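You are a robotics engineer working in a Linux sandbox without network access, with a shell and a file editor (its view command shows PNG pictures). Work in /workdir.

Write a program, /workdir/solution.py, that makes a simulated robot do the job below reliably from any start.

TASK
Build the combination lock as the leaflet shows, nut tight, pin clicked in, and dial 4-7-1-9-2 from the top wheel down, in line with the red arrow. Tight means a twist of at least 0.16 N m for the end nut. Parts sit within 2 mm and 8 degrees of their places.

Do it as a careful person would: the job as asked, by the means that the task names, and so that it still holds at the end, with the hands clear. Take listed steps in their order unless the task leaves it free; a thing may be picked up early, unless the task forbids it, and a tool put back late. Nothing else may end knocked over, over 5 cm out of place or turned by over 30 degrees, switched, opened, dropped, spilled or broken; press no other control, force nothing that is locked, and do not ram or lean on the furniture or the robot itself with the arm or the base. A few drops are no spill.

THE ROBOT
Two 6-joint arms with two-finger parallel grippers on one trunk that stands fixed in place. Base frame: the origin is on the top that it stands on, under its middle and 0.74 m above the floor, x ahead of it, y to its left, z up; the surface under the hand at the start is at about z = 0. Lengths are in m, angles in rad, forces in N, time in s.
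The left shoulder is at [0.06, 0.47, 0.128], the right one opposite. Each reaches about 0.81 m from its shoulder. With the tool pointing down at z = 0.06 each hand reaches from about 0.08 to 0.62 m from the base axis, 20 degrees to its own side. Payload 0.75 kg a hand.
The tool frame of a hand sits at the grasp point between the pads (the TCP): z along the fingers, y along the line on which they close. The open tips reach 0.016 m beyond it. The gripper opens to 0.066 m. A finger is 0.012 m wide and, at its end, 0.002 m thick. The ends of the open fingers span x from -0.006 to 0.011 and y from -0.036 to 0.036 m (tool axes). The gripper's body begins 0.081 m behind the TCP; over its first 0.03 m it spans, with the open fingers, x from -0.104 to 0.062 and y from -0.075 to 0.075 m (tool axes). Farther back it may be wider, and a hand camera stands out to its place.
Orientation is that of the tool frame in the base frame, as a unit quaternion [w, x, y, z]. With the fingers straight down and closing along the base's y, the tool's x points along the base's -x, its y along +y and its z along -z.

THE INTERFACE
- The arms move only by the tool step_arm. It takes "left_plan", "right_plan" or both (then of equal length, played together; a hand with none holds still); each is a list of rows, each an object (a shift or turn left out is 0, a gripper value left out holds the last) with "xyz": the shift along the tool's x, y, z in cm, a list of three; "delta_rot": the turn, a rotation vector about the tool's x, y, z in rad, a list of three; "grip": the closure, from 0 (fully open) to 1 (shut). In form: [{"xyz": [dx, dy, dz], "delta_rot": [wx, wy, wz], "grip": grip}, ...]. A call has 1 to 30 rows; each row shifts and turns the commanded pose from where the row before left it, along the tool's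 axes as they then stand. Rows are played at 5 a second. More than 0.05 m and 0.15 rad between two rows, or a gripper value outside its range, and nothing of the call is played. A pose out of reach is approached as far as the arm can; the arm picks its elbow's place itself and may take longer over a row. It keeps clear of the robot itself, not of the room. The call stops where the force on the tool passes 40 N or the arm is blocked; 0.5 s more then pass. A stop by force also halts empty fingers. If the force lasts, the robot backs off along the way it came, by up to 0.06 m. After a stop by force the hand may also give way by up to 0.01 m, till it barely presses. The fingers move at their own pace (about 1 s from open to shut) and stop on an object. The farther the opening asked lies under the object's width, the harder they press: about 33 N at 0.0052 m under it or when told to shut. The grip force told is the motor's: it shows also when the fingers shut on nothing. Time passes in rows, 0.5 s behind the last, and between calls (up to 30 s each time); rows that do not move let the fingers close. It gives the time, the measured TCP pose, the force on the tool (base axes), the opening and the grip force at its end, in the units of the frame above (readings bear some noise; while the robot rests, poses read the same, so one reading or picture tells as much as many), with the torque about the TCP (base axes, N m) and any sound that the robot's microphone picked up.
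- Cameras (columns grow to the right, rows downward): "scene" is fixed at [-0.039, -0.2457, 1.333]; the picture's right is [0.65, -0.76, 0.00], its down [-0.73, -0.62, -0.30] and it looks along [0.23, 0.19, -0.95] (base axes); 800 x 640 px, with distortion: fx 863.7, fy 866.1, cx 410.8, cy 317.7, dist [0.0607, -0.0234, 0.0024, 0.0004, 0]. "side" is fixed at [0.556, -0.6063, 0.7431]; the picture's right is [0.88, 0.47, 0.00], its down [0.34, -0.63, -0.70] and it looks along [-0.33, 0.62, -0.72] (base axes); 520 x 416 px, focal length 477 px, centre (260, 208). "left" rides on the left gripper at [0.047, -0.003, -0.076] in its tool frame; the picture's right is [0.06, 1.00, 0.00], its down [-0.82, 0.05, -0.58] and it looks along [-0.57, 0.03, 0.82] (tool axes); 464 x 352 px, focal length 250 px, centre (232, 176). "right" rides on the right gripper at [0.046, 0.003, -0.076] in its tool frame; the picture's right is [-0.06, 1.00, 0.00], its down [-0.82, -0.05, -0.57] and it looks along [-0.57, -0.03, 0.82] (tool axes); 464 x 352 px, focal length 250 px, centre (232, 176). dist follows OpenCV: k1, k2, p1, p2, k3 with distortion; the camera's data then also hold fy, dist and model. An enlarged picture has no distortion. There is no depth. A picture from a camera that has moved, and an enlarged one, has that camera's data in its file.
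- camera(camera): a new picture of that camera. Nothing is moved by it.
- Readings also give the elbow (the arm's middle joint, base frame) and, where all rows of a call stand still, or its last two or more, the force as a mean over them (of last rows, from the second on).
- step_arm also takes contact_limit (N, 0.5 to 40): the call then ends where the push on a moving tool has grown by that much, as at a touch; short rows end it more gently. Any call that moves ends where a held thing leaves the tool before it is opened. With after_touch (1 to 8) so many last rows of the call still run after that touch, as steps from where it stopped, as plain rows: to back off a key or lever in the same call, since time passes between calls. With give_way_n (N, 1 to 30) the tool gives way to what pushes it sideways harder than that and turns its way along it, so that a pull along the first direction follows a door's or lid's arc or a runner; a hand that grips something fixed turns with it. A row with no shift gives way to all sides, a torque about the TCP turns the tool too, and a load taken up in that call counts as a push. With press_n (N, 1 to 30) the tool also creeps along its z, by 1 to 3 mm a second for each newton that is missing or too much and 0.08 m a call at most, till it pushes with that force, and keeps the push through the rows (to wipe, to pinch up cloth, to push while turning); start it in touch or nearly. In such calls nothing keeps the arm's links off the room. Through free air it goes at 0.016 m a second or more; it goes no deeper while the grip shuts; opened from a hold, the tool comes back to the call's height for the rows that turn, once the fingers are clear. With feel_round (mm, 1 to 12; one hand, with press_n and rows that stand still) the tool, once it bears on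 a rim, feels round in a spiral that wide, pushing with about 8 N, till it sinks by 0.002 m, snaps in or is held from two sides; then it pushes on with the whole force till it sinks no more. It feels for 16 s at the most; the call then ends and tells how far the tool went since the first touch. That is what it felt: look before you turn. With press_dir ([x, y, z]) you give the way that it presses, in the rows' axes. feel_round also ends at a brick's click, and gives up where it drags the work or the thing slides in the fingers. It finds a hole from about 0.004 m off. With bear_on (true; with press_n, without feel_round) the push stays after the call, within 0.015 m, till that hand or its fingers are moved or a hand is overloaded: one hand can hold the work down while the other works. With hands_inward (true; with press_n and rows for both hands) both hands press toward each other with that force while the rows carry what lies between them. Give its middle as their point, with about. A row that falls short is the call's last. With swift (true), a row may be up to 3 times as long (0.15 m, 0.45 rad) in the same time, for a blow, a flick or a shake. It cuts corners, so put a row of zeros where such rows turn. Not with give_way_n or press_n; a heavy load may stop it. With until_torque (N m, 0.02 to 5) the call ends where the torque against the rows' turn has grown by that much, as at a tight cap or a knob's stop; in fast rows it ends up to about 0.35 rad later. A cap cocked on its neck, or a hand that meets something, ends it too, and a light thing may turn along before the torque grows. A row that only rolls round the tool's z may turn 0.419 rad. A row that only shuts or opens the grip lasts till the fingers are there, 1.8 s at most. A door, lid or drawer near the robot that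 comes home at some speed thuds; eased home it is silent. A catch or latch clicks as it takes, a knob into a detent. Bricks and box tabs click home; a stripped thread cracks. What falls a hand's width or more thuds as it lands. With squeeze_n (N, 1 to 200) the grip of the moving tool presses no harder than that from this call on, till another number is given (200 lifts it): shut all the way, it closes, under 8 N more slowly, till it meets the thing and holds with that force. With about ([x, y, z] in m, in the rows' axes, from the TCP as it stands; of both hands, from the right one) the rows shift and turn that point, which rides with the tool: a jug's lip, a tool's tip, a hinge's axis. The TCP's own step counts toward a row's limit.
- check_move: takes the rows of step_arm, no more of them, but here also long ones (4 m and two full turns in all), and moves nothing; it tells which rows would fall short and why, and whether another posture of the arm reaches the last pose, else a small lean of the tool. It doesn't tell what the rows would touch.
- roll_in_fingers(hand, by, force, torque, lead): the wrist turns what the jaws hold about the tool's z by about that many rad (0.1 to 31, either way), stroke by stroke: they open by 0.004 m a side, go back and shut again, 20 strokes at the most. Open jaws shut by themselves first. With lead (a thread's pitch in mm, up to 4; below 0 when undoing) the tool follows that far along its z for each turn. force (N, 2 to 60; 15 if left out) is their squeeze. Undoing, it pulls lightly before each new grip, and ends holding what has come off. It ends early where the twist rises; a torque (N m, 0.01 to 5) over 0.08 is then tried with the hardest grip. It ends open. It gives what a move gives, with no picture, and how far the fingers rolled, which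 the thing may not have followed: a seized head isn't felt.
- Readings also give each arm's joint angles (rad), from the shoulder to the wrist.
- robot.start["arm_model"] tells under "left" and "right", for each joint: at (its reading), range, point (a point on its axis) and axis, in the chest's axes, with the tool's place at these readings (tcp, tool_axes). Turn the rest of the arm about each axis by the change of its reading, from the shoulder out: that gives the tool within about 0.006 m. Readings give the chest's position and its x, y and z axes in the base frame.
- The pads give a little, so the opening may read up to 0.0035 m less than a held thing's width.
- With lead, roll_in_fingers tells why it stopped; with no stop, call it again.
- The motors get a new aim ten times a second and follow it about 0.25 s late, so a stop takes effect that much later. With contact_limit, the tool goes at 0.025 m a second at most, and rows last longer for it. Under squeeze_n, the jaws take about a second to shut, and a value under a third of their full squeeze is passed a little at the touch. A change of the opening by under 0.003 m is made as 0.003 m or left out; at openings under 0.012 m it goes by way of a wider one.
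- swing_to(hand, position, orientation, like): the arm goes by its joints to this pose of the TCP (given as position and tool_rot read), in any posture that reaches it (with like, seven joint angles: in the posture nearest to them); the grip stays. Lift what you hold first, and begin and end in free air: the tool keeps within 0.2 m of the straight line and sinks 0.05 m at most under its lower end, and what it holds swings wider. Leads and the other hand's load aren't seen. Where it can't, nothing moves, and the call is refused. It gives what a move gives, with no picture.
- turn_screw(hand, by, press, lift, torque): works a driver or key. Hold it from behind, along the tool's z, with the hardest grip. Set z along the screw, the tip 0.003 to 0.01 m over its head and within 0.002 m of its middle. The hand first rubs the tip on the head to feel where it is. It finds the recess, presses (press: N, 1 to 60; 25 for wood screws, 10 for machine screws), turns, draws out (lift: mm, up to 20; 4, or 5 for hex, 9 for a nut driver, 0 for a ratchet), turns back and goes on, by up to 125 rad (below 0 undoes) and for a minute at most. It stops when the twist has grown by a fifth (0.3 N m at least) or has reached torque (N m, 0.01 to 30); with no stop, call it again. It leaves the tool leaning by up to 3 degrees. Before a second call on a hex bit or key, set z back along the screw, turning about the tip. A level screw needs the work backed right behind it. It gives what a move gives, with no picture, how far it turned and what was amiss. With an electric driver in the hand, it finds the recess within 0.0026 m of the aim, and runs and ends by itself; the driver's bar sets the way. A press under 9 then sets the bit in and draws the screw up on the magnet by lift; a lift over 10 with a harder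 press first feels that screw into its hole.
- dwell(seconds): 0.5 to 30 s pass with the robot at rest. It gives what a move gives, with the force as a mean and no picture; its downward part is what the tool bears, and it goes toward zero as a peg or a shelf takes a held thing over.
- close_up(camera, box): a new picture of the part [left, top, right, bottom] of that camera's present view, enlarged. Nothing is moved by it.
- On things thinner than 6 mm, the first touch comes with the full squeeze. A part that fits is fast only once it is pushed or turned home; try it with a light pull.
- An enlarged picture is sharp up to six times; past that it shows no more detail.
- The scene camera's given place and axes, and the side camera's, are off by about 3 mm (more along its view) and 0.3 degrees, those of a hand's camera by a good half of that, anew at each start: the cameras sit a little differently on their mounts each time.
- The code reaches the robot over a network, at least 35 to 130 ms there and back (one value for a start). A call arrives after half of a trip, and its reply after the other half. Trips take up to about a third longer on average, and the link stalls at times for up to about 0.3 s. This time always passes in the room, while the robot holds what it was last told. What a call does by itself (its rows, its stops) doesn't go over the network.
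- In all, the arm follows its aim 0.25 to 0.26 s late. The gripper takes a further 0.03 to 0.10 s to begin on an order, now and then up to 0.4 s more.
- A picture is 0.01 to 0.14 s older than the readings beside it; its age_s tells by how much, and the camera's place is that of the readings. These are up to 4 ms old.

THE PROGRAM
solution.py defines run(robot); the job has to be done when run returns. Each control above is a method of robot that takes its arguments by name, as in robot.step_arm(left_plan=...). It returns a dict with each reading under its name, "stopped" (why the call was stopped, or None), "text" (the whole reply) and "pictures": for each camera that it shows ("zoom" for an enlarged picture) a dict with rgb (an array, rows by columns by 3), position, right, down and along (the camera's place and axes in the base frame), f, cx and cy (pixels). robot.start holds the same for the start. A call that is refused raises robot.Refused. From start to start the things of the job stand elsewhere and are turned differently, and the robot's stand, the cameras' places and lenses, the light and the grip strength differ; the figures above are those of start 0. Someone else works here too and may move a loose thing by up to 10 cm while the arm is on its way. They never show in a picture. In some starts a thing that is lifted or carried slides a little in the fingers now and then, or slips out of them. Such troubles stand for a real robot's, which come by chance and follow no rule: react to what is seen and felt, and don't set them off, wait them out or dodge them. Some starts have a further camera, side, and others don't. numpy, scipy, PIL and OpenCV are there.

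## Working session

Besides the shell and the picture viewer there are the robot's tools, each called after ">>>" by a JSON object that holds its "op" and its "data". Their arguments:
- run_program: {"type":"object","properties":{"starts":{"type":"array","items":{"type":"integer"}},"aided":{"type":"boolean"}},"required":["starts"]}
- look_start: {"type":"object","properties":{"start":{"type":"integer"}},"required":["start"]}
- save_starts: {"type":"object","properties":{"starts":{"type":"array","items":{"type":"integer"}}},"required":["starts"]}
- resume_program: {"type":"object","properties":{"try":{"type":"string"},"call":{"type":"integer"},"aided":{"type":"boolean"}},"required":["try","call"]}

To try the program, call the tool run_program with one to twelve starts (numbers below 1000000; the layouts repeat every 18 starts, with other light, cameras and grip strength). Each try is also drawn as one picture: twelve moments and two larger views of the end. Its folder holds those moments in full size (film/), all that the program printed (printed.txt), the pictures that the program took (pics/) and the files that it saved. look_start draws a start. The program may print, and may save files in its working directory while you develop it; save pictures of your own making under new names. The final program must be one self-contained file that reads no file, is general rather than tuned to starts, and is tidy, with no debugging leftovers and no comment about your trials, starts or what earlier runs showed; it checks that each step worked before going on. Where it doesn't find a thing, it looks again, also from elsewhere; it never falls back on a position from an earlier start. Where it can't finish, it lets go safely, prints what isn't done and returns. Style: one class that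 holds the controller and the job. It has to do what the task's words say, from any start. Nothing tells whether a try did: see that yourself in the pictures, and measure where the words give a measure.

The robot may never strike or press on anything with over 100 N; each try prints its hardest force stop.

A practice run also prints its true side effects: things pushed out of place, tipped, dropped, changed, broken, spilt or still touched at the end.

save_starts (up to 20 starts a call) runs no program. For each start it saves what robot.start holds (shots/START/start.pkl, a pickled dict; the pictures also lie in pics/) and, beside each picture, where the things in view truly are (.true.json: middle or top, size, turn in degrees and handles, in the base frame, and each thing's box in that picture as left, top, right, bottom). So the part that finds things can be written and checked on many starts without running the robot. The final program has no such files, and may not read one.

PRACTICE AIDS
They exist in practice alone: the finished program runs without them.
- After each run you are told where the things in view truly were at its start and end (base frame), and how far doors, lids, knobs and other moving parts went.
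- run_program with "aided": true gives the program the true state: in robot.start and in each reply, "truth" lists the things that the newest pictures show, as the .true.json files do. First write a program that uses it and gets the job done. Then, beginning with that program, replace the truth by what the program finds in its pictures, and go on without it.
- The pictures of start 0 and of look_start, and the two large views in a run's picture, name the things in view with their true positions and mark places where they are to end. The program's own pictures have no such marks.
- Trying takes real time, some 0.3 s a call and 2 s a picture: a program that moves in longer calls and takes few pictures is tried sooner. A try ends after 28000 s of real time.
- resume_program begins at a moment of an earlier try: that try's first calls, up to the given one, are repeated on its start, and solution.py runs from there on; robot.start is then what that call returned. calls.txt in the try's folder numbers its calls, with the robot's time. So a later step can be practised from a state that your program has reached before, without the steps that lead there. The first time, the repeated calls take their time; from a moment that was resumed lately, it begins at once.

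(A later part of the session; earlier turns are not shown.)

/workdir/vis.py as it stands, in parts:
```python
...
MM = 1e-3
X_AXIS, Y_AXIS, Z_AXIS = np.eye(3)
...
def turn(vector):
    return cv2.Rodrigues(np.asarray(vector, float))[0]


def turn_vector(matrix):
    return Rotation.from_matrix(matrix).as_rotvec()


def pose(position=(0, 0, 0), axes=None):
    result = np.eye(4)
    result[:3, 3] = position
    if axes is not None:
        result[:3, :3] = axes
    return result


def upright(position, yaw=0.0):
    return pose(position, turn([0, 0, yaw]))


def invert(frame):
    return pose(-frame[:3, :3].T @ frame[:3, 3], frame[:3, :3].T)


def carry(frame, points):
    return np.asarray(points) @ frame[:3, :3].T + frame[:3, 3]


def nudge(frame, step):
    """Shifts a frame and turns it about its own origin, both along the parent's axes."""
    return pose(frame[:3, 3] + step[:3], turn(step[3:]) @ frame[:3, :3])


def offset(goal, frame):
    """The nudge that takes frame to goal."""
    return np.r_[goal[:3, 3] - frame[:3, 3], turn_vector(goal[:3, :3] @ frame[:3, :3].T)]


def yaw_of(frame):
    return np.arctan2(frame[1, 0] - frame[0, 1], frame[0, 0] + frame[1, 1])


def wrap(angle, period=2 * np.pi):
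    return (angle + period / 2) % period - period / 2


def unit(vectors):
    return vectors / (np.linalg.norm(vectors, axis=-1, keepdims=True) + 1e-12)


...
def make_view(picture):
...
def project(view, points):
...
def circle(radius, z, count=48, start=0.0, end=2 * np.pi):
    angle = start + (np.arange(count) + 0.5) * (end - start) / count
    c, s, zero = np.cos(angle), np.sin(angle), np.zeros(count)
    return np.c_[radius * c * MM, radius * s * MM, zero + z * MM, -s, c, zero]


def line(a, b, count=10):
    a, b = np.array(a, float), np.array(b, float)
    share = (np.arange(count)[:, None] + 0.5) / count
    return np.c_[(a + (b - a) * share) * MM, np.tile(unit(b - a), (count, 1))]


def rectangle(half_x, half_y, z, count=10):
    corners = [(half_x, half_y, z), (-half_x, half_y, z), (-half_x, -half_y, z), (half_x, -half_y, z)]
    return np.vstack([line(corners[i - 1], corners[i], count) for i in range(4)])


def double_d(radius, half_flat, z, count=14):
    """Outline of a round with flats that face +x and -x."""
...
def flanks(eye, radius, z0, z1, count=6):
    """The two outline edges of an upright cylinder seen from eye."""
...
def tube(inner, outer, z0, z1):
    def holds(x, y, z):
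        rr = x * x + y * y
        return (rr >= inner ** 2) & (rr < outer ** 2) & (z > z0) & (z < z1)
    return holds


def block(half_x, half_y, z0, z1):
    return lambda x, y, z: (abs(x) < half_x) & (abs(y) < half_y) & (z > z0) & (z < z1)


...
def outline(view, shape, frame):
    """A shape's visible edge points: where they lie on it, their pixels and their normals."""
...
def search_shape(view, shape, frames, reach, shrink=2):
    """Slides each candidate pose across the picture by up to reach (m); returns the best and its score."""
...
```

View /workdir/v/a.png

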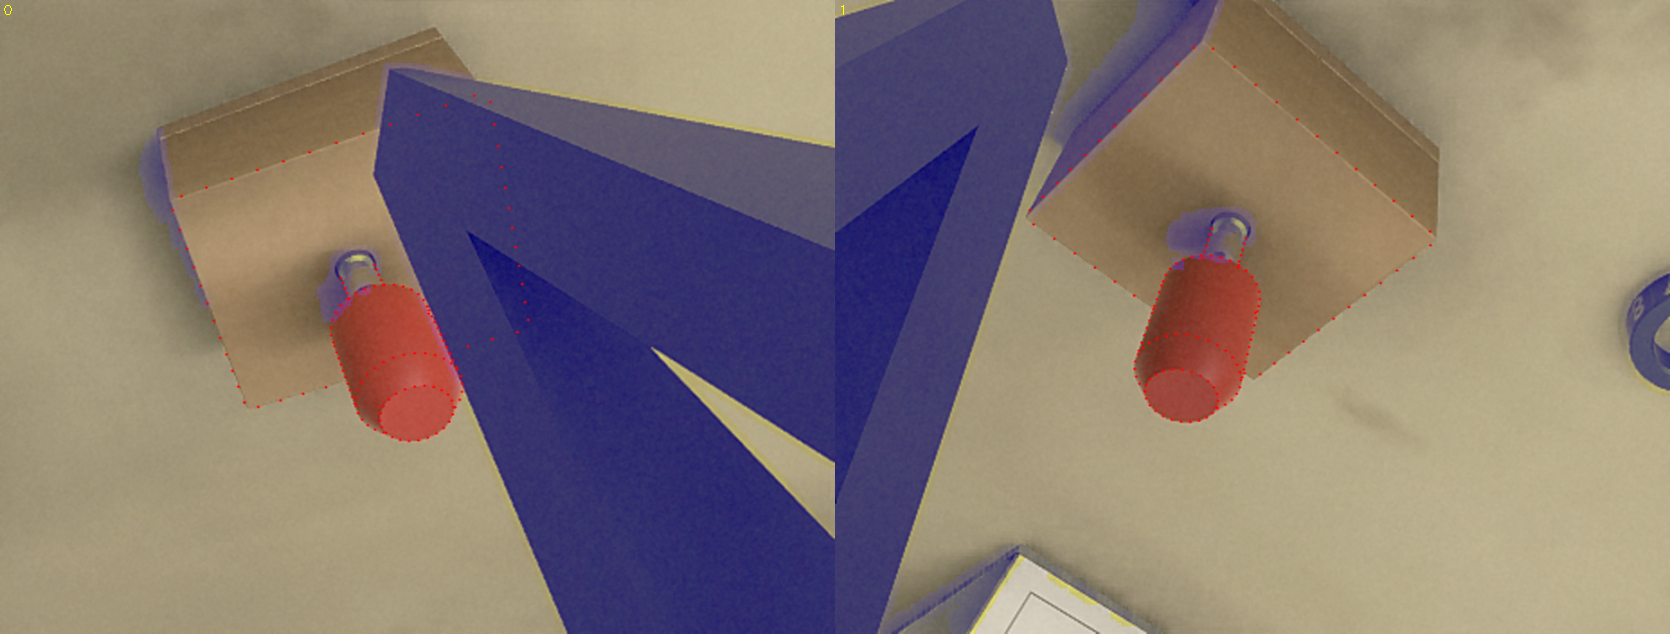

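```bash
mkdir -p /workdir/src && cd /workdir/src && cp ../vis.py 10_vis.py && cat > 20_things.py <<'EOF'


# ---------------------------------------------------------------- the things (sizes in mm)

FIRST_SEAT, STACK_PITCH, SPINDLE_TOP, THREAD_PITCH = 42.0, 11.0, 115.0, 1.75
STACK = ["hub", "wheel"] * 5 + ["collar", "nut", "pin"]
SEATS = [FIRST_SEAT + STACK_PITCH * (k // 2) + 2 * (k % 2) for k in range(11)] + [105.0, 67.0]


def ring_shape(outer, top, foot, bore, bore_top):
    curves = np.vstack([circle(outer, top), circle(foot, 0.4),
                        circle(bore, bore_top, 36), circle(bore, 0.4, 36)])
    return lambda eye: (curves, [tube(bore + 0.2, outer - 0.2, 0.3, top - 0.3)])


def hub_shape(eye):
    def sleeve(x, y, z):
        return tube(0, 10.6, 0, 10.4)(x, y, z) & ((abs(x) > 6.65) | (x * x + y * y > 8.6 ** 2))
    return np.vstack([circle(15, 2), circle(10.8, 10.7, 40), double_d(8.33, 6.35, 10.6, 12)]), [sleeve]


def pin_shape(eye):
    curves = [circle(6, 75, 24), circle(9, 69.5, 32), circle(9, 48.3, 32),
              flanks(eye, 9, 49, 69, 10), flanks(eye, 3.3, 4, 46, 14)]
    return np.vstack(curves), [tube(0, 8.7, 48.3, 69.5), tube(0, 6, 69, 74.8)]


def plate_outline(eye, half_x=34, half_y=52, top=10.6, rounding=3.2):
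    """The outline of a plate with rounded edges."""
    edges = []
    for normal, half, along, length in ((X_AXIS, half_x, Y_AXIS, half_y), (Y_AXIS, half_y, X_AXIS, half_x)):
        for out in (normal, -normal):
            near = eye @ out / MM > half
            core = out * (half - rounding) + Z_AXIS * (rounding - 1.2 if near else top - rounding)
            ray = eye / MM - core
            rim = core + rounding * unit(out * ray[2] - Z_AXIS * (ray @ out))
            edges.append(line(rim - along * (length - 4), rim + along * (length - 4), 16))
    return np.vstack(edges)


def lock_shape(count):
    """The lock on its plate with the first count parts on it; the arrow faces -x."""
    wheels_top = FIRST_SEAT + STACK_PITCH * min(count // 2, 5) + 8 * (count > 10)
    stack_top = max(wheels_top, FIRST_SEAT + STACK_PITCH * min((count + 1) // 2, 5))
    arrow = [(-20.4, -5.2, 26.1), (-20.4, 0, 40.6), (-20.4, 5.2, 26.1)]

    def shape(eye):
        curves = [plate_outline(eye), rectangle(22.4, 22.4, 22.6), flanks(eye, 17, 26, wheels_top, 8)]
        curves += [line(arrow[k - 1], arrow[k], 6) for k in range(3)]
        solids = [block(22.1, 22.1, 0, 22.5), tube(0, 16.5, 0, wheels_top - 0.5), tube(0, 10.5, 0, stack_top),
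                  lambda x, y, z: tube(0, 7.7, 0, 97.6)(x, y, z) & (abs(x) < 5.8), tube(0, 5.5, 0, 112.6)]
        if count == 0:
            curves += [circle(16.75, 42, 32), double_d(8, 6.08, 42, 6)]
        if count < 9:
            curves += [flanks(eye, 8, stack_top + 4, 95, 12), double_d(8, 6.08, 97.75, 6)]
        if count < 12:
            curves += [flanks(eye, 5.82, 106, 112, 4), circle(5.83, 112.8, 24), circle(3.6, 113.8, 24)]
        else:
            solids += [tube(0, 14.5, 0, 114.5), tube(0, 8.7, 0, 142 if count > 12 else 0)]
        return np.vstack(curves), solids
    return shape


# width: where the fingers take it; tips: height of the fingertips over its underside; opening: for the grasp
PARTS = {
    "hub": Record(shape=hub_shape, radius=15, height=11, width=21.6, tips=2.2, opening=28),
    "wheel": Record(shape=ring_shape(17, 7.7, 17.08, 11.25, 7.35), radius=17, height=8.5, width=34, tips=0.8,
                    opening=46),
    "collar": Record(shape=ring_shape(17, 7.65, 17, 8.26, 7.33), radius=17, height=8, width=34, tips=0.8,
                     opening=46),
    "nut": Record(shape=ring_shape(14.5, 10, 14.8, 5.97, 10), radius=15, height=10, width=30, tips=2.0,
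                  opening=42),
    "pin": Record(shape=pin_shape, radius=9, height=75, width=18, tips=53, opening=34)}


# ---------------------------------------------------------------- the hand (tool axes, mm)

FULL_OPENING, TIP, PAD_X = 66.0, 15.5, 2.0
DOWN = np.diag([-1.0, 1.0, -1.0])
FINGER_SECTIONS = [(-5, 9, 2, 16), (-8, 12, 6, 6), (-14, 15, 12, -14), (-22, 21, 20, -41), (-31, 31, 28, -60)]
HAND_BOXES = [(-35, 32, -76, 76, -102, -78), (32, 63, -12, 12, -102, -74), (-113, -35, -26, 26, -141, -100),
              (-35, 35, -35, 35, -230, -102)]


def fingers_shape(gap):
    curves = []
    for side in (1, -1):
        def at(x, out, z):
            return x, side * (gap / 2 + out), z
        curves += [line(at(7.2, 0, 15.4), at(-2.8, 0, 15.4), 8), line(at(-3.8, 0, 15.4), at(-14.7, 3.4, -25.6), 16),
                   line(at(8.2, 0.5, 15.4), at(15.4, 11.9, -15.6), 16)]
    return lambda eye: (np.vstack(curves), [])


def finger_corners(gap, side):
    return MM * np.array([(x, side * (gap / 2 + y), z) for x0, x1, thickness, z in FINGER_SECTIONS
                          for x in (x0, x1) for y in (0, thickness)])


def hand_boxes(gap):
    """The hand as boxes: rows of middle and half size (m)."""
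    boxes, ends = list(HAND_BOXES), [section[3] for section in FINGER_SECTIONS[:-1]] + [-78]
    for (x0, x1, thickness, _), near, far in zip(FINGER_SECTIONS[1:], ends, ends[1:]):
        boxes += [(x0, x1, gap / 2, gap / 2 + thickness, far, near),
                  (x0, x1, -gap / 2 - thickness, -gap / 2, far, near)]
    bounds = MM * np.array(boxes, float).reshape(-1, 3, 2)
    return bounds.mean(2), (bounds[..., 1] - bounds[..., 0]) / 2


def clearance(tool, boxes, balls):
    """Least distance between the hand's boxes and balls (rows of middle and radius)."""
    local = carry(invert(tool), balls[:, :3])
    beyond = np.maximum(abs(local[:, None] - boxes[0]) - boxes[1], 0)
    return np.min(np.linalg.norm(beyond, axis=2) - balls[:, 3:])


def hide(view, points, margin=4):
    """Marks the picture within the hull of points as not to be used."""
    hull = cv2.convexHull(np.clip(project(view, points), -2e4, 2e4).astype(np.int32))
    cv2.fillConvexPoly(view.free, hull, 0)
    cv2.polylines(view.free, [hull], True, 0, 2 * margin)


def tool_pose(point, yaw, lean, pad_x=PAD_X):
    """The tool with the middle between its fingertips at point; it leans about its y axis."""
    axes = turn([0, 0, yaw]) @ DOWN @ turn([0, lean, 0])
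    return pose(point - axes @ np.array([pad_x, 0, TIP]) * MM, axes)


# ---------------------------------------------------------------- the arm
# Its errors: six joint offsets, three sags, a shift of its base, and a nudge of its camera.

ERROR_SPREAD = np.array([0.04] * 6 + [0.02] * 3 + [0.004] * 3 + [0.002] * 3 + [0.004] * 3)


def make_chain(model, chest):
    used = [k for k, (low, high) in enumerate(model["range"]) if high > low]
    points = np.array(model["point"])[used] + chest
    tool = pose(np.array(model["tcp"]) + chest, Rotation.from_matrix(np.array(model["tool_axes"]).T).as_matrix())
    return Record(used=used, home=np.array(model["at"])[used], limits=np.array(model["range"])[used],
                  points=points, axes=unit(np.array(model["axis"])[used]), tool=tool, shoulder=points[1],
                  wrist=carry(invert(tool), points[4]),
                  reach=np.linalg.norm(points[2] - points[1]) + np.linalg.norm(points[4] - points[2]))


def forward(chain, joints, errors=None):
    """The tool's pose and its Jacobian; with errors, where the tool truly is at these readings."""
    axes, shift = np.eye(3), np.zeros(3)
    if errors is not None:
        levers = forward(chain, joints)[1][2] * [0, 1, 1, 0, 1, 0]
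        joints = joints + errors[:6] + levers * np.r_[0, errors[6:8], 0, errors[8], 0]
        shift = errors[9:12]
    points, directions = np.zeros((6, 3)), np.zeros((6, 3))
    for k in range(6):
        points[k], directions[k] = axes @ chain.points[k] + shift, axes @ chain.axes[k]
        axes = axes @ turn(chain.axes[k] * (joints[k] - chain.home[k]))
        shift = points[k] - axes @ chain.points[k]
    frame = pose(shift, axes) @ chain.tool
    return frame, np.vstack([np.cross(directions, frame[:3, 3] - points).T, directions.T])


def inverse(chain, goal, joints, errors=None):
    """Joint readings near the given ones that put the tool at goal, or None."""
    joints = np.array(joints, float)
    for _ in range(40):
        frame, jacobian = forward(chain, joints, errors)
        miss = offset(goal, frame)
        if abs(miss).max() < 1e-5:
            return joints
        step = np.linalg.solve(jacobian.T @ jacobian + 1e-6 * np.eye(6), jacobian.T @ miss)
        joints += step * min(1, 0.4 / abs(step).max())
    return None


def bearing(chain, point):
    return np.arctan2(point[1] - chain.shoulder[1], point[0] - chain.shoulder[0])


def stretch(chain, tool):
    """How much of its full length the arm needs for this pose."""
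    return np.linalg.norm(carry(tool, chain.wrist) - chain.shoulder) / chain.reach


def posture(chain, goal, errors=None):
    """The joints for goal with the elbow up and the wrist unflipped, or None."""
    swing = wrap(bearing(chain, carry(goal, chain.wrist)) - bearing(chain, chain.points[4]))
    seed = chain.home + np.r_[swing * chain.axes[0, 2], np.zeros(5)]
    local = invert(forward(chain, seed)[0]) @ goal
    seed[5] += yaw_of(local) * np.sign(chain.axes[5] @ chain.tool[:3, 2])
    joints = inverse(chain, goal, seed, errors)
    if joints is None:
        return None
    joints[5] = wrap(joints[5])
    inside = np.all(joints > chain.limits[:, 0] + 0.12) and np.all(joints < chain.limits[:, 1] - 0.12)
    return joints if inside and abs(joints[3]) < 1.3 else None


def plan_rows(start, frames):
    rows = []
    for before, frame in zip([start] + frames, frames):
        local = invert(before) @ frame
        rows.append({"xyz": (100 * local[:3, 3]).tolist(), "delta_rot": turn_vector(local[:3, :3]).tolist()})
    return rows


def straight(start, step, pace):
    """Poses from start along a nudge, at most pace (m) apart."""
    count = int(max(1, np.ceil(np.linalg.norm(step[:3]) / pace), np.ceil(np.linalg.norm(step[3:]) / 0.12)))
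    return [nudge(start, step * (k + 1) / count) for k in range(count)]


def lift(frame, height):
    return nudge(frame, np.r_[0, 0, height, 0, 0, 0])
EOF
cd /workdir && python3 - <<'EOF'
import pickle,time,numpy as np
exec(open('src/10_vis.py').read()+open('src/20_things.py').read())
np.set_printoptions(precision=3,suppress=True)
s=pickle.load(open('shots/0/start.pkl','rb'))
for h in('left','right'):
    c=make_chain(s['arm_model'][h],s['chest position']);print(c.reach,c.wrist,c.shoulder,c.limits.T)
    t=time.time()
    for yaw in(-2.5,-1,0,1,2.5):
      for lean in(0,-.4):
        g=tool_pose(np.array([.3,0,0.]),yaw,lean);print(yaw,lean,round(stretch(c,g),3),posture(c,g,np.zeros(18)))
    print(time.time()-t)
EOF
```

```text
0.6058753608929898 [-0.  -0.  -0.2] [0.06  0.47  0.128] [[-3.054 -1.815  0.035 -3.054 -1.833 -3.054]
 [ 3.054  1.222  3.107  3.054  2.199  3.054]]
-2.5 0 0.883 [ 1.103  0.728  1.172 -0.001  1.242 -1.397]
-2.5 -0.4 0.866 [ 0.943  0.722  1.241  0.429  1.205 -1.718]
-1 0 0.886 [1.099 0.735 1.159 0.    1.248 0.098]
-1 -0.4 0.746 [ 1.117  0.496  1.654 -0.081  0.596  0.175]
0 0 0.884 [1.096 0.731 1.167 0.001 1.244 1.094]
0 -0.4 0.827 [ 1.247  0.642  1.391 -0.446  1.022  1.465]
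1 0 0.881 [1.096 0.723 1.182 0.001 1.236 2.095]
1 -0.4 0.953 [ 1.223  0.948  0.808 -0.315  1.632  2.242]
2.5 0 0.88 [ 1.101  0.72   1.187 -0.     1.234 -2.683]
2.5 -0.4 1.001 None
0.027781963348388672
0.6058949440522428 [-0.   0.  -0.2] [ 0.06  -0.47   0.128] [[-3.054 -1.815  0.035 -3.054 -1.833 -3.054]
 [ 3.054  1.222  3.107  3.054  2.199  3.054]]
-2.5 0 0.88 [ 1.101  0.72   1.187 -0.     1.234 -2.683]
-2.5 -0.4 1.001 None
-1 0 0.881 [1.096 0.723 1.181 0.001 1.237 2.094]
-1 -0.4 0.954 [ 1.223  0.949  0.808 -0.315  1.632  2.242]
0 0 0.884 [1.096 0.731 1.168 0.001 1.244 1.094]
0 -0.4 0.827 [ 1.247  0.642  1.391 -0.446  1.022  1.465]
1 0 0.886 [1.099 0.735 1.16  0.    1.248 0.098]
1 -0.4 0.746 [ 1.117  0.496  1.655 -0.081  0.596  0.175]
2.5 0 0.883 [ 1.103  0.728  1.172 -0.001  1.241 -1.398]
2.5 -0.4 0.866 [ 0.943  0.722  1.242  0.429  1.205 -1.719]
0.027544021606445312
```

```bash
cd /workdir/src && cat > 40_class.py <<'EOF'


# ---------------------------------------------------------------- the controller and the job

TRAVEL_HEIGHT = 0.19
LOOSE_FIT = np.array([0.01, 0.01, 0.01, 0.08, 0.08, 0.2])
VIEW_NOISE = np.array([0.2 * MM] * 3 + [0.003] * 3)


class LockBuilder:
    def __init__(self, robot):
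        self.robot = robot
        self.arms = [self.make_arm(name) for name in ("left", "right")]
        self.builder = self.helper = None
        self.lock = self.surveyed_lock = self.leaflet = self.stand = None
        self.loose = []
        self.count = 0

    def make_arm(self, name):
        start = self.robot.start
        arm = Record(name=name, chain=make_chain(start["arm_model"][name], start["chest position"]),
                     errors=np.zeros(len(ERROR_SPREAD)), sightings=[], held=None,
                     lens=make_view(start["pictures"][name]))
        self.note(arm, start)
        arm.aim, arm.mount = arm.read, invert(arm.read) @ arm.lens.frame
        return arm

    # ------------------------------------------------------------ moving an arm

    def note(self, arm, reply):
        w, x, y, z = reply[arm.name + "_tool_rot"]
        arm.read = pose(reply[arm.name + "_position"], Rotation.from_quat([x, y, z, w]).as_matrix())
        arm.joints = np.array(reply[arm.name + "_joint angles"])[arm.chain.used]
        arm.gap = reply[arm.name + "_finger_gap"] / MM
        arm.force = np.array(reply[arm.name + "_contact_force"])

    def tool(self, arm, read=None):
        """Where the tool, or a frame that rides with it, truly is."""
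        correction = forward(arm.chain, arm.joints, arm.errors)[0] @ invert(forward(arm.chain, arm.joints)[0])
        return correction @ (arm.read if read is None else read)

    def play(self, arm, frames, opening=None, **options):
        """Commands the tool through frames; tells whether it went without a stop."""
        for first in range(0, len(frames), 30):
            rows = plan_rows(arm.aim, frames[first:first + 30])
            if opening is not None:
                rows[0]["grip"] = float(np.clip(1 - opening / FULL_OPENING, 0, 1))
            reply = self.robot.step_arm(**{arm.name + "_plan": rows}, **options)
            self.note(arm, reply)
            arm.aim = frames[first + len(rows) - 1]
            if reply["stopped"] or any("out of reach" in key for key in reply) or "press_n" in options:
                arm.aim = arm.read
                return False
        return True

    def grip(self, arm, opening):
        self.play(arm, [arm.aim], opening)

    def steer(self, arm, goal, pace=0.02, gain=1.0, **options):
        """One straight move by what lies between the tool and goal."""
        residue = invert(forward(arm.chain, arm.joints)[0]) @ arm.read
        joints = inverse(arm.chain, goal @ invert(residue), arm.joints, arm.errors)
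        if joints is None:
            return False
        step = offset(forward(arm.chain, joints)[0] @ residue, arm.read)
        return self.play(arm, straight(arm.aim, gain * step, pace), **options)

    def settle(self, arm, goal, within=0.6 * MM, tries=6):
        """Brings the tool sideways onto goal, at the height that it has."""
        for _ in range(tries):
            miss = offset(goal, self.tool(arm))
            if np.linalg.norm(miss[:2]) < within and abs(miss[3:]).max() < 0.02:
                return True
            self.steer(arm, lift(goal, -miss[2]))
        return False

    def lower(self, arm, goal, stride=0.012, push=0.006):
        """Goes down to goal until it is there or has pushed that far against something; gives the height left."""
        lost = 0.0
        height = -offset(goal, self.tool(arm))[2]
        while height > 0.7 * MM and lost < push:
            step = min(stride, height + 0.5 * MM)
            if not self.steer(arm, lift(goal, height - step), pace=0.008):
                break
            before, height = height, -offset(goal, self.tool(arm))[2]
            lost = max(0.0, (lost if before - height < 0.5 * step else 0.0) + step - (before - height))
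        return -offset(goal, self.tool(arm))[2]

    # ------------------------------------------------------------ keeping clear

    def obstacles(self, but=None):
        """What the hands must keep clear of, as balls."""
        top = 143 if self.count == len(STACK) else SPINDLE_TOP
        wide = SEATS[min(self.count, 11)] + (8 if self.count > 11 else 0)
        groups = [(self.lock, [(0, 0, z, 18 if z < wide else 9) for z in np.arange(top - 7, 20, -6)]
                   + [(x, y, 10, 13) for x in (-12, 12) for y in (-12, 12)]
                   + [(x, y, 4, 9) for x in (-27, -9, 9, 27) for y in (-45, -27, -9, 9, 27, 45)]),
                  (np.eye(4), [(x, y, z, 25) for x in (-20, 20) for y in (-20, 20) for z in (10, 40)])]
        if self.leaflet is not None:
            groups.append((self.leaflet, [(193 * s, y, 265 * s, 8) for s in np.linspace(0, 1, 17)
                                          for y in np.linspace(-210, 210, 22)]))
        if self.stand is not None:
            groups.append((self.stand, [(x, y, 18, 17) for x in (-17, 0, 17) for y in (-17, 0, 17)]))
        for part in self.loose:
            if part is not but:
                ring = [(12 * np.cos(a), 12 * np.sin(a), 4, 6) for a in np.arange(8) * np.pi / 4]
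                groups.append((part.frame, [(0, 0, z, 10) for z in (45, 55, 67)] if part.kind == "pin" else ring))
        return np.vstack([np.c_[carry(frame, MM * np.array(balls)[:, :3]), MM * np.array(balls)[:, 3]]
                          for frame, balls in groups])

    def outline_boxes(self, arm):
        middles, halves = hand_boxes(arm.gap)
        if arm.held is None:
            return middles, halves
        part = PARTS[arm.held.kind]
        return (np.vstack([middles, carry(arm.held.frame, [0, 0, part.height / 2 * MM])]),
                np.vstack([halves, MM * np.array([part.radius, part.radius, part.height / 2])]))

    def raised(self, arm, tool, radius):
        """The joints for a high, upright pose in the direction of tool, no farther out than radius."""
        out = tool[:2, 3] - arm.chain.shoulder[:2]
        spot = np.r_[arm.chain.shoulder[:2] + unit(out) * min(np.linalg.norm(out), radius), TRAVEL_HEIGHT]
        heading = np.arctan2(-tool[0, 1], tool[1, 1])
        for share in (1.0, 0.8):
            yaw = bearing(arm.chain, spot) + share * wrap(heading - bearing(arm.chain, spot))
            joints = posture(arm.chain, tool_pose(spot, yaw, 0), arm.errors)
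            if joints is not None:
                return joints
        return None

    def route(self, arm, stations):
        """Joint readings, one for each row, through stations."""
        path = [arm.joints]
        for station in stations:
            start = path[-1]
            sweep = np.linalg.norm(forward(arm.chain, (start + station) / 2)[1][:3] @ (station - start))
            turning = np.linalg.norm(forward(arm.chain, (start + station) / 2)[1][3:] @ (station - start))
            count = int(np.ceil(max(sweep / 0.03, turning / 0.1, abs(station - start).max() / 0.13, 1)))
            path += [start + (station - start) * (k + 1) / count for k in range(count)]
        return path[1:]

    def allowed(self, arm, frames):
        every = -(-len(frames) // 29)
        rows = plan_rows(arm.aim, frames[::-every][::-1])
        return "every row is in reach" in self.robot.check_move(**{arm.name + "_plan": rows})["text"]

    def travel(self, arm, goal, opening=None):
        """Goes through free air to goal, by the shortest of a few ways that keeps clear; tells whether it did."""
        end, here = posture(arm.chain, goal, arm.errors), self.tool(arm)
        if end is None:
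            return False
        boxes, balls = self.outline_boxes(arm), self.obstacles()
        wanted = min(0.02, clearance(here, boxes, balls) - 2 * MM, clearance(goal, boxes, balls) - 2 * MM)
        floor = min(here[2, 3], goal[2, 3]) - 5 * MM
        over = [posture(arm.chain, lift(frame, 0.04), arm.errors) if stretch(arm.chain, lift(frame, 0.04)) < 0.975
                else None for frame in (here, goal)]
        ways = [[], over] + [[over[0], self.raised(arm, here, radius), self.raised(arm, goal, radius), over[1]]
                             for radius in (0.48, 0.38, 0.28)]
        options = []
        for rank, way in enumerate(ways):
            path = self.route(arm, [station for station in way if station is not None] + [end])
            tools = [forward(arm.chain, joints, arm.errors)[0] for joints in path]
            room = min(clearance(tool, boxes, balls) for tool in tools)
            lack = max(wanted - room, floor - min(tool[2, 3] for tool in tools), 0)
            options.append((lack, rank, room, path))
        for _, _, room, path in sorted(options, key=lambda option: option[:2]):
            frames = [forward(arm.chain, joints)[0] for joints in path]
            if room > min(wanted, 0) and self.allowed(arm, frames):
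                if np.linalg.norm(frames[0][:3, 3] - arm.aim[:3, 3]) > 0.045:
                    frames.insert(0, forward(arm.chain, arm.joints)[0])
                return self.play(arm, frames + frames[-1:], opening)
        return False

    def rest_pose(self, arm, swing=0.45, radius=0.2):
        direction = swing * np.sign(arm.chain.shoulder[1])
        spot = np.r_[arm.chain.shoulder[:2] + radius * np.array([np.cos(direction), np.sin(direction)]), 0.23]
        return tool_pose(spot, direction, 0)

    # ------------------------------------------------------------ hand cameras and what they teach about the arm

    def look(self, arm, target, extent):
        """A hand's picture of what lies within extent of target; the fingers are masked."""
        arm.lens.frame = self.tool(arm, arm.read @ arm.mount) @ nudge(np.eye(4), arm.errors[12:])
        depth = carry(invert(arm.lens.frame), target)[2]
        half = arm.lens.size / 2 * np.clip(extent / depth * arm.lens.focal[1] / (arm.lens.size[1] / 2), 0.25, 1)
        middle = np.clip(project(arm.lens, target), half, arm.lens.size - half)
        box = np.r_[middle - half, middle + half].round().tolist()
        view = make_view(self.robot.close_up(camera=arm.name, box=box)["pictures"]["zoom"])
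        arm.read = view.frame @ invert(arm.mount)
        view.joints, view.mount = arm.joints, invert(forward(arm.chain, arm.joints)[0]) @ view.frame
        self.place_view(arm, view)
        for side in (1, -1):
            hide(view, carry(view.tool, finger_corners(arm.gap, side)))
        return view

    def place_view(self, arm, view):
        camera = forward(arm.chain, view.joints, arm.errors)[0] @ view.mount
        view.frame, view.tool = camera @ nudge(np.eye(4), arm.errors[12:]), camera @ invert(arm.mount)

    def learn(self, arm, view, fit, truth, spread):
        """Takes in that the thing of fit is at truth ("lock", "tool" or a pose) and refits the arm's errors."""
        local = invert(view.frame) @ fit.frame
        noise = fit.covariance + np.diag(VIEW_NOISE ** 2 + np.square(spread))
        arm.sightings.append(Record(joints=view.joints, mount=view.mount, local=local, truth=truth,
                                    weight=np.linalg.inv(noise)))
        lock_spread = np.array([0.004, 0.004, 0.03]) if arm is self.builder else np.full(3, 1e-5)
        prior = np.r_[ERROR_SPREAD, lock_spread] ** -2
        for sweep in range(3):
            drift = offset(self.lock, self.surveyed_lock)[[0, 1, 5]] * (arm is self.builder) if self.builder else [0] * 3
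            information, pull = np.diag(prior), -prior * np.r_[arm.errors, drift]
            for sighting in arm.sightings:
                miss, rows = self.explain(arm, sighting)
                fresh = sweep == 0 and sighting is arm.sightings[-1] and len(arm.sightings) < 8
                trust = 1 if fresh else 1 / (1 + miss @ sighting.weight @ miss / 30)
                information += trust * rows.T @ sighting.weight @ rows
                pull += trust * rows.T @ sighting.weight @ miss
            step = np.linalg.solve(information, pull)
            arm.errors = arm.errors + step[:-3]
            if arm is self.builder:
                self.lock = nudge(self.lock, np.r_[step[-3:-1], 0, 0, 0, step[-1]])
        self.place_view(arm, view)
        return view.frame @ local

    def explain(self, arm, sighting):
        """How far a sighting is from the truth, and how that changes with the errors and the lock's place."""
        tool, jacobian = forward(arm.chain, sighting.joints, arm.errors)
        camera = tool @ sighting.mount @ nudge(np.eye(4), arm.errors[12:])
        seen, axes = camera @ sighting.local, camera[:3, :3]
        rows = np.zeros((6, len(arm.errors) + 3))
        rows[:3, 12:15], rows[3:, 15:18] = axes, axes
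        rows[:3, 15:18] = np.cross(axes.T, seen[:3, 3] - camera[:3, 3]).T
        if isinstance(sighting.truth, str) and sighting.truth == "tool":
            return offset(tool @ sighting.mount @ invert(arm.mount), seen), rows
        rows[:, :6] = jacobian
        rows[:3, :6] += np.cross(jacobian[3:].T, seen[:3, 3] - tool[:3, 3]).T
        rows[:, 6:9] = rows[:, [1, 2, 4]] * jacobian[2, [1, 2, 4]]
        rows[:3, 9:12] = np.eye(3)
        if isinstance(sighting.truth, str):
            rows[[0, 1, 5], [18, 19, 20]] = -1
            return offset(self.lock, seen), rows
        return offset(sighting.truth, seen), rows

    def sight_fingers(self, arm):
        view = self.look(arm, carry(self.tool(arm), [0, 0, 0]), 0.06)
        view.free[:] = 1
        shape = fingers_shape(arm.gap)
        start, _ = search_shape(view, shape, [view.tool], 0.005, 1)
        fit = fit_shape([view], shape, start, [0.003] * 3 + [0.004] * 3, view.tool)
        if fit.support > 0.5:
            self.learn(arm, view, fit, "tool", [0.3 * MM] * 3 + [0.01] * 3)

    def hide_held(self, arm, view):
        if arm.held is not None:
            part = PARTS[arm.held.kind]
            for radius, z0, z1 in ((9, 48, 75), (3.5, 0, 48)) if arm.held.kind == "pin" else ((part.radius, 0, part.height),):
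                rims = np.vstack([circle(radius, z0, 16), circle(radius, z1, 16)])
                hide(view, carry(view.tool @ arm.held.frame, rims[:, :3]))

    def sight_lock(self, view, reach=0.0):
        """Finds the lock in a view of the builder; gives its pose as that view shows it, or None."""
        arm, shape, start = self.builder, lock_shape(self.count), self.lock
        if reach:
            guesses = [nudge(start, np.r_[0, 0, z, 0, 0, yaw]) for z in np.linspace(-reach, reach, 7) / 2
                       for yaw in np.linspace(-3 * reach, 3 * reach, 7)]
            start, _ = search_shape(view, shape, guesses, reach, 3)
        fit = fit_shape([view], shape, start, LOOSE_FIT, widths=(10, 8, 6, 5, 4, 3, 2, 2) if reach else (6, 4, 3, 2, 2))
        if fit.support < 0.55 or fit.count < 30:
            return None
        seen = self.learn(arm, view, fit, "lock", np.zeros(6))
        return fit_shape([view], shape, seen, [0.6 * MM] * 3 + [0.004] * 3, self.lock, (3, 2, 2)).frame

    def learn_lock(self):
        """Looks at the lock from several sides, which tells the builder's errors."""
        arm, seen = self.builder, 0
        facing = bearing(arm.chain, self.lock[:3, 3])
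        for yaw, lean, back, height in ((0, -0.25, 0.03, 0.17), (-0.9, -0.1, 0.015, 0.145), (0.6, -0.2, 0.015, 0.145),
                                        (0, -0.7, 0.04, 0.13), (-0.4, 0, 0.0, 0.135), (0.3, -0.4, 0.05, 0.15)):
            yaw = facing + yaw * np.sign(facing)
            spot = self.lock[:3, 3] + [-back * np.cos(yaw), -back * np.sin(yaw), height]
            goal = tool_pose(spot, yaw, lean)
            if seen < 5 and stretch(arm.chain, goal) < 0.975 and self.travel(arm, goal):
                view = self.look(arm, carry(self.lock, [0, 0, 0.05]), 0.09 if seen else 0.13)
                seen += self.sight_lock(view, 0.012 if seen else 0.04) is not None
        if seen < 2:
            raise RuntimeError("the hand's camera does not find the lock")

    def sight_part(self, arm, part):
        """Finds a loose part from above it and notes its pose; tells whether it was there."""
        kind, reach = PARTS[part.kind], 0.035 if len(arm.sightings) < 3 else 0.02
        view = self.look(arm, carry(part.frame, [0, 0, 0.8 * kind.height * MM]), reach + 0.025)
        yaws = np.arange(12) * np.pi / 12 if part.kind == "hub" else [0]
        guesses = [nudge(part.frame, np.r_[0, 0, z, 0, 0, yaw]) for yaw in yaws for z in np.linspace(-reach, reach, 5) / 2.5]
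        start, _ = search_shape(view, kind.shape, guesses, reach)
        fit = fit_shape([view], kind.shape, start, LOOSE_FIT)
        if fit.support < 0.6:
            return False
        level = part.frame[2, 3]
        truth = upright(np.r_[part.frame[:2, 3], level], yaw_of(fit.frame))
        place = 0.004 if part.surveyed else 0.1
        seen = self.learn(arm, view, fit, truth, [place, place, 0.2 * MM, 0.004, 0.004, 1])
        flat = upright(np.r_[seen[:2, 3], level], yaw_of(seen))
        part.frame = fit_shape([view], kind.shape, seen, [0.01, 0.01, 0.5 * MM, 0.005, 0.005, 0.2], flat, (3, 2, 2)).frame
        part.frame = upright(np.r_[part.frame[:2, 3], level], yaw_of(part.frame))
        part.surveyed = False
        return True

    def sight_held(self, arm, view=None):
        """Measures how the part sits in the fingers; tells whether it is there."""
        kind = PARTS[arm.held.kind]
        if abs(arm.gap - kind.width) > 4.5:
            return False
        if view is None:
            middle = carry(self.tool(arm) @ arm.held.frame, [0, 0, kind.height / 2 * MM])
            view = self.look(arm, middle, 0.035 if arm.held.kind != "pin" else 0.05)
        axes = np.kron(np.eye(2), view.tool[:3, :3])
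        spread = axes @ np.diag(np.square([0.003, 0.7 * MM, 0.003, 0.015, 0.08, 0.1])) @ axes.T
        known = view.tool @ arm.held.frame
        fit = fit_shape([view], kind.shape, known, spread)
        if fit.support < 0.7:
            guesses = [nudge(known, axes @ np.r_[0, 0, z, 0, tilt, 0]) for z in (-0.004, 0, 0.004) for tilt in (-0.3, 0, 0.3)]
            start, _ = search_shape(view, kind.shape, guesses, 0.012)
            fit = max(fit, fit_shape([view], kind.shape, start, 4 * spread), key=lambda fit: fit.support)
        if fit.support < 0.5:
            return False
        arm.held.frame = invert(view.tool) @ fit.frame
        return True

    # ------------------------------------------------------------ picking and placing

    def grasp_pose(self, part, yaw, lean):
        tips = (PARTS[part.kind].tips + 5 * abs(np.sin(lean))) * MM
        return tool_pose(carry(part.frame, [0, 0, tips]), yaw, lean, 0.5 if part.kind == "nut" else PAD_X)

    def strain(self, arm, tool, above=0.04):
        """How awkward a pose is for the arm; infinite where it is out of reach."""
        need = max(stretch(arm.chain, tool), stretch(arm.chain, lift(tool, above)))
        twist = abs(wrap(np.arctan2(-tool[0, 1], tool[1, 1]) - bearing(arm.chain, tool[:3, 3])))
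        if need > 0.975 or need < 0.3 or twist > 2.8:
            return np.inf
        return 30 * max(need - 0.93, 0) + 0.08 * twist ** 2

    def mounting_turn(self, hold):
        """The best turn of a part held so about the lock's axis, and how awkward mounting it then is."""
        kind, arm = STACK[self.count], self.builder
        turns = [0, np.pi] if kind == "hub" else np.arange(24) * np.pi / 12
        options = []
        for angle in turns:
            tool = self.lock @ upright([0, 0, (SPINDLE_TOP + 4) * MM], angle) @ invert(hold)
            aside = wrap(np.arctan2(-tool[0, 1], tool[1, 1]) - 0.6 * bearing(arm.chain, self.lock[:3, 3]))
            options.append((self.strain(arm, tool, 0.012) + 0.5 * aside ** 2, angle))
        return min(options)[::-1]

    def plan_grasp(self, arm, part, to_mount):
        """The best way for arm to take part: its cost and the tool's pose, or None."""
        boxes, balls, options = hand_boxes(PARTS[part.kind].opening), self.obstacles(but=part), []
        for lean in (0.0,) if to_mount and part.kind == "nut" else (0.0, -0.17, -0.35) + (-0.55, -0.75) * (not to_mount):
            mounting = None
            for yaw in np.arange(36) * np.pi / 18:
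                tool = self.grasp_pose(part, yaw, lean)
                cost = self.strain(arm, tool) + 2 * abs(lean)
                if to_mount and np.isfinite(cost):
                    if mounting is None or part.kind == "hub":
                        mounting = self.mounting_turn(invert(tool) @ part.frame)[1]
                    cost += mounting
                if np.isfinite(cost):
                    room = min(clearance(lift(tool, height), boxes, balls) for height in (0, 0.02, 0.04))
                    if room > 2 * MM:
                        options.append((cost + 150 * max(0.012 - room, 0), tool))
        for cost, tool in sorted(options, key=lambda option: option[0]):
            if posture(arm.chain, tool, arm.errors) is not None:
                return Record(cost=cost, tool=tool)
        return None

    def pick(self, arm, part, to_mount):
        """Takes a loose part and lifts it; tells whether the hand holds it."""
        kind = PARTS[part.kind]
        for _ in range(3):
            plan = self.plan_grasp(arm, part, to_mount)
            hover = 0.06 if len(arm.sightings) < 3 else 0.035
            if plan is None or not self.travel(arm, lift(plan.tool, hover), kind.opening + 8):
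                return False
            planned = part.frame
            if not self.sight_part(arm, part):
                return False
            change = offset(part.frame, planned)
            if hover < 0.05 and np.linalg.norm(change[:2]) < 0.012 and (part.kind != "hub" or abs(wrap(change[5], np.pi)) < 0.3):
                break
        goal = nudge(plan.tool, np.r_[change[:2], 0, 0, 0, 0])
        self.steer(arm, lift(goal, 0.016), opening=kind.opening)
        self.settle(arm, goal, 1.0 * MM)
        if self.lower(arm, goal, 0.009, 0.005) > 0.004:
            self.steer(arm, lift(goal, 0.04))
            return False
        self.grip(arm, 0)
        arm.held = Record(kind=part.kind, frame=invert(self.tool(arm)) @ part.frame)
        arm.held.frame[1, 3] = 0
        self.loose.remove(part)
        self.steer(arm, lift(self.tool(arm), 0.05), pace=0.012)
        return self.sight_held(arm)

    def let_go(self, arm, rise):
        self.grip(arm, PARTS[arm.held.kind].opening)
        arm.held = None
        self.steer(arm, lift(self.tool(arm), rise))

    # ------------------------------------------------------------ building

    def aim_at_lock(self, angle, height):
        """Looks at the held part and the lock; gives the tool's pose for the part at height on the spindle."""
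        arm = self.builder
        view = self.look(arm, carry(self.lock, [0, 0, 0.06]), 0.065)
        if not self.sight_held(arm):
            return None
        self.hide_held(arm, view)
        lock = self.sight_lock(view)
        return (self.lock if lock is None else lock) @ upright([0, 0, height * MM], angle) @ invert(arm.held.frame)

    def thread_on(self):
        """Puts the held ring on the spindle and carries it down to its seat."""
        arm, kind, seat = self.builder, STACK[self.count], SEATS[self.count]
        angle, _ = self.mounting_turn(arm.held.frame)
        above = self.lock @ upright([0, 0, (SPINDLE_TOP + 16) * MM], angle) @ invert(arm.held.frame)
        if not self.travel(arm, above):
            return False
        rims = {"hub": [SPINDLE_TOP, 100], "wheel": [SPINDLE_TOP, seat + 9], "collar": [SPINDLE_TOP]}[kind]
        for rim in rims:
            goal = self.aim_at_lock(angle, rim + 4)
            if goal is None:
                return False
            self.settle(arm, goal, 1.5 * MM)
            self.lower(arm, goal)
            self.settle(arm, goal, 0.6 * MM)
            left = self.lower(arm, lift(goal, -min(10, rim + 4 - seat) * MM))
            if left > 3 * MM:
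                raise RuntimeError("stuck")
        left = self.lower(arm, lift(goal, (seat - rim - 4) * MM))
        self.let_go(arm, (SPINDLE_TOP + 15 - seat) * MM)
        self.count += 1
        return True
EOF
cat > ../dev_common.py <<'EOF'


# ================================================================ development only
import pickle, time, sys, os, traceback
np.set_printoptions(precision=2, suppress=True, linewidth=220)
LOG = open("log.txt", "w")
U6 = np.array([1e3] * 3 + [57.3] * 3)
DEPTH = [0]
NOW = Record(t=0, calls=0, truth=[], t0=time.time(), n=0, reply=None)
def log(*a):
    print("%6.1f c%03d" % (NOW.t, NOW.calls), " " * DEPTH[0], *a, file=LOG, flush=True)
class Spy:
    def __init__(s, robot):
        s.robot = robot; s.start = robot.start; s.Refused = robot.Refused
        NOW.truth = robot.start.get("truth", [])
    def __getattr__(s, name):
        f = getattr(s.robot, name)
        def call(**kw):
            r = f(**kw); NOW.calls += 1; NOW.t = r.get("time", NOW.t)
            if r.get("truth"): NOW.truth = r["truth"]
            if name not in ("close_up", "camera", "check_move"):
                NOW.reply = r
                odd = {k: v for k, v in r.items() if v is not None and not any(k.startswith(p) for p in ("left_", "right_", "chest", "time", "text", "pictures", "truth", "stops so far")) and "joints allow" not in k}
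                if odd: log("   !!", name, odd)
            if name == "check_move" and "every row" not in r["text"]: log("   check_move:", r["text"][:200])
            return r
        return call
def draw(view, items, scale=1.5):
    im = (255 * (view.rgb[..., ::-1] / 255.) ** 0.65).astype(np.uint8); im = cv2.resize(im, None, fx=scale, fy=scale, interpolation=cv2.INTER_CUBIC)
    m = cv2.resize(view.free, im.shape[1::-1], interpolation=0); im[(m == 0) & (cv2.dilate(m, np.ones((3, 3))) > 0)] = (255, 128, 0)
    for k, (shape, frame) in enumerate(items):
        for p in outline(view, shape, frame)[1]:
            cv2.circle(im, tuple(np.round(np.clip(((p + .5) * scale - .5) * 16, -1e6, 1e6)).astype(int).tolist()), 16, [(0, 0, 255), (0, 255, 0), (255, 0, 255)][k % 3], -1, cv2.LINE_AA, 4)
    return im
_fit = fit_shape
FITS = []
def fit_shape(views, shape, start, *a, **k):
    f = _fit(views, shape, start, *a, **k)
    FITS.append((views[0], shape, f)); del FITS[:-8]
    return f
def snap(tag):
    if not FITS: return
    v, s, f = FITS[-1]; NOW.n += 1
    cv2.imwrite("d%03d_c%03d_%s.jpg" % (NOW.n, NOW.calls, tag), draw(v, [(s, f.frame)]))
    return "sup " + " ".join("%.2f/%d" % (x[2].support, x[2].count) for x in FITS if x[0] is v) + " d%03d" % NOW.n
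def short(x):
    if isinstance(x, np.ndarray) and x.shape == (4, 4): return "[%.1f %.1f %.1f]" % tuple(x[:3, 3] * 1e3)
    if isinstance(x, Record): return getattr(x, "name", None) or getattr(x, "kind", None) or ("cost %.2f" % x.cost if hasattr(x, "cost") else "rec")
    if isinstance(x, (float, np.floating)): return "%.4f" % x
    return str(x)[:60]
def trace(name, after=None, quiet=False):
    f = getattr(LockBuilder, name, None)
    if f is None: return
    def g(self, *a, **k):
        if not quiet: log(name, *[short(x) for x in a], *["%s=%s" % (n, short(x)) for n, x in k.items()])
        DEPTH[0] += 1
        try: r = f(self, *a, **k)
        finally: DEPTH[0] -= 1
        extra = after(self, r, *a, **k) if after else ""
        if quiet or r is not None or extra: log(name, "->", short(r), extra)
        return r
    setattr(LockBuilder, name, g)
def _steer(self, r, arm, goal, *a, **k):
    t = self.tool(arm); m = offset(goal, t)
    return "z %.1f miss %s lead %s F %s gap %.1f" % (t[2, 3] * 1e3, (m * U6).round(1), (offset(arm.aim, arm.read) * U6).round(1), arm.force, arm.gap)
trace("steer", _steer, True); trace("travel", _steer, True)
trace("grip", lambda s, r, arm, o: "gap %.1f z %.1f" % (arm.gap, s.tool(arm)[2, 3] * 1e3), True)
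def _res(s, arm): return "res %s" % (s.explain(arm, arm.sightings[-1])[0] * U6).round(2) if arm.sightings else ""
trace("sight_lock", lambda s, r, v, *a: "%s %s %s" % (snap("lock"), _res(s, s.builder), "" if r is None else "local %s" % (offset(r, s.lock) * U6).round(2)), True)
trace("sight_part", lambda s, r, arm, p: "%s %s %s yaw %.1f" % (snap("part"), _res(s, arm), short(p.frame), np.degrees(yaw_of(p.frame))), True)
trace("sight_fingers", lambda s, r, arm: "%s %s" % (snap("fingers"), arm.errors[12:] * 1e3), True)
trace("sight_held", lambda s, r, arm, *a: "%s held %s gap %.1f" % (snap("held"), (offset(arm.held.frame @ pose(axes=DOWN), np.eye(4))[:3] * 1e3).round(2), arm.gap) + " axis %s yaw %.1f" % (np.degrees(arm.held.frame[:2, 2]).round(1), np.degrees(np.arctan2(arm.held.frame[1, 0], arm.held.frame[0, 0]))), True)
trace("plan_grasp", None, True)
for _n in ("pick", "thread_on", "learn_lock", "lower", "settle", "let_go"): trace(_n)
KINDS = {"wheel hub": "hub", "number wheel": "wheel", "thrust collar": "collar", "end nut": "nut", "locking pin": "pin"}
def truth_survey(job):
    things = {}
    for cam in ("scene", "side"):
        try: r = job.robot.camera(camera=cam)
        except Exception: continue
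        for t in r["truth"]: things[t["name"], tuple(t["centre"])] = t
    job.loose = []
    for t in things.values():
        c, yaw = np.array(t["centre"]), np.radians(t["yaw"] + 90)
        if t["name"] == "combination lock body" and job.lock is None: job.lock = job.surveyed_lock = upright([c[0], c[1], 0], yaw)
    for t in things.values():
        c, yaw = np.array(t["centre"]), np.radians(t["yaw"] + 90)
        if t["name"] == "pin stand": job.stand = upright([c[0], c[1], 0], yaw)
        elif "leaflet" in t["name"]: job.leaflet = upright([c[0], c[1], 0], yaw) @ pose([-0.0965, 0, 0])
        elif t["name"] in KINDS and np.linalg.norm(c[:2] - job.lock[:2, 3]) > 0.01:
            job.loose.append(Record(kind=KINDS[t["name"]], frame=upright([c[0], c[1], t["foot_top_z"][0]], yaw), surveyed=True))
def near_lock(job):
    for t in NOW.truth:
        if np.linalg.norm(np.array(t["centre"][:2]) - job.surveyed_lock[:2, 3]) < 0.04:
            log("   TRUE", t["name"], t["centre"], t["yaw"], t["tilt"], t["foot_top_z"])
EOF
cat > ../t1.py <<'EOF'
def run(robot):
    job = LockBuilder(Spy(robot))
    try:
        for arm in job.arms:
            job.play(arm, [forward(arm.chain, q)[0] for q in job.route(arm, [posture(arm.chain, job.rest_pose(arm))])])
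        truth_survey(job)
        job.builder, job.helper = sorted(job.arms, key=lambda a: np.linalg.norm(a.chain.shoulder - job.lock[:3, 3]))
        arm = job.builder
        job.sight_fingers(arm)
        job.learn_lock(); log(arm.errors * 1e3)
        for k in range(4):
            kind = STACK[job.count]
            plans = [(job.plan_grasp(arm, p, True), p) for p in job.loose if p.kind == kind]
            plans = sorted([x for x in plans if x[0]], key=lambda x: x[0].cost)
            if not job.pick(arm, plans[0][1], True): break
            if not job.thread_on(): break
            job.look(arm, carry(job.lock, [0, 0, .06]), .06); near_lock(job); log(arm.errors * 1e3)
    except Exception:
        log(traceback.format_exc())
    log("real time", time.time() - NOW.t0)
EOF
cat > ../build.sh <<'EOF'
#!/bin/bash
# build.sh [test.py]: joins the sources; with an argument, the development tail is added
cd /workdir
if [ -n "$1" ]; then cat src/*.py dev_common.py "$@" > solution.py; else cat src/*.py > solution.py; fi
python3 -c "import ast;ast.parse(open('solution.py').read())"
EOF
chmod +x ../build.sh; cd ..; ./build.sh t1.py
```

```text
(no output)
```

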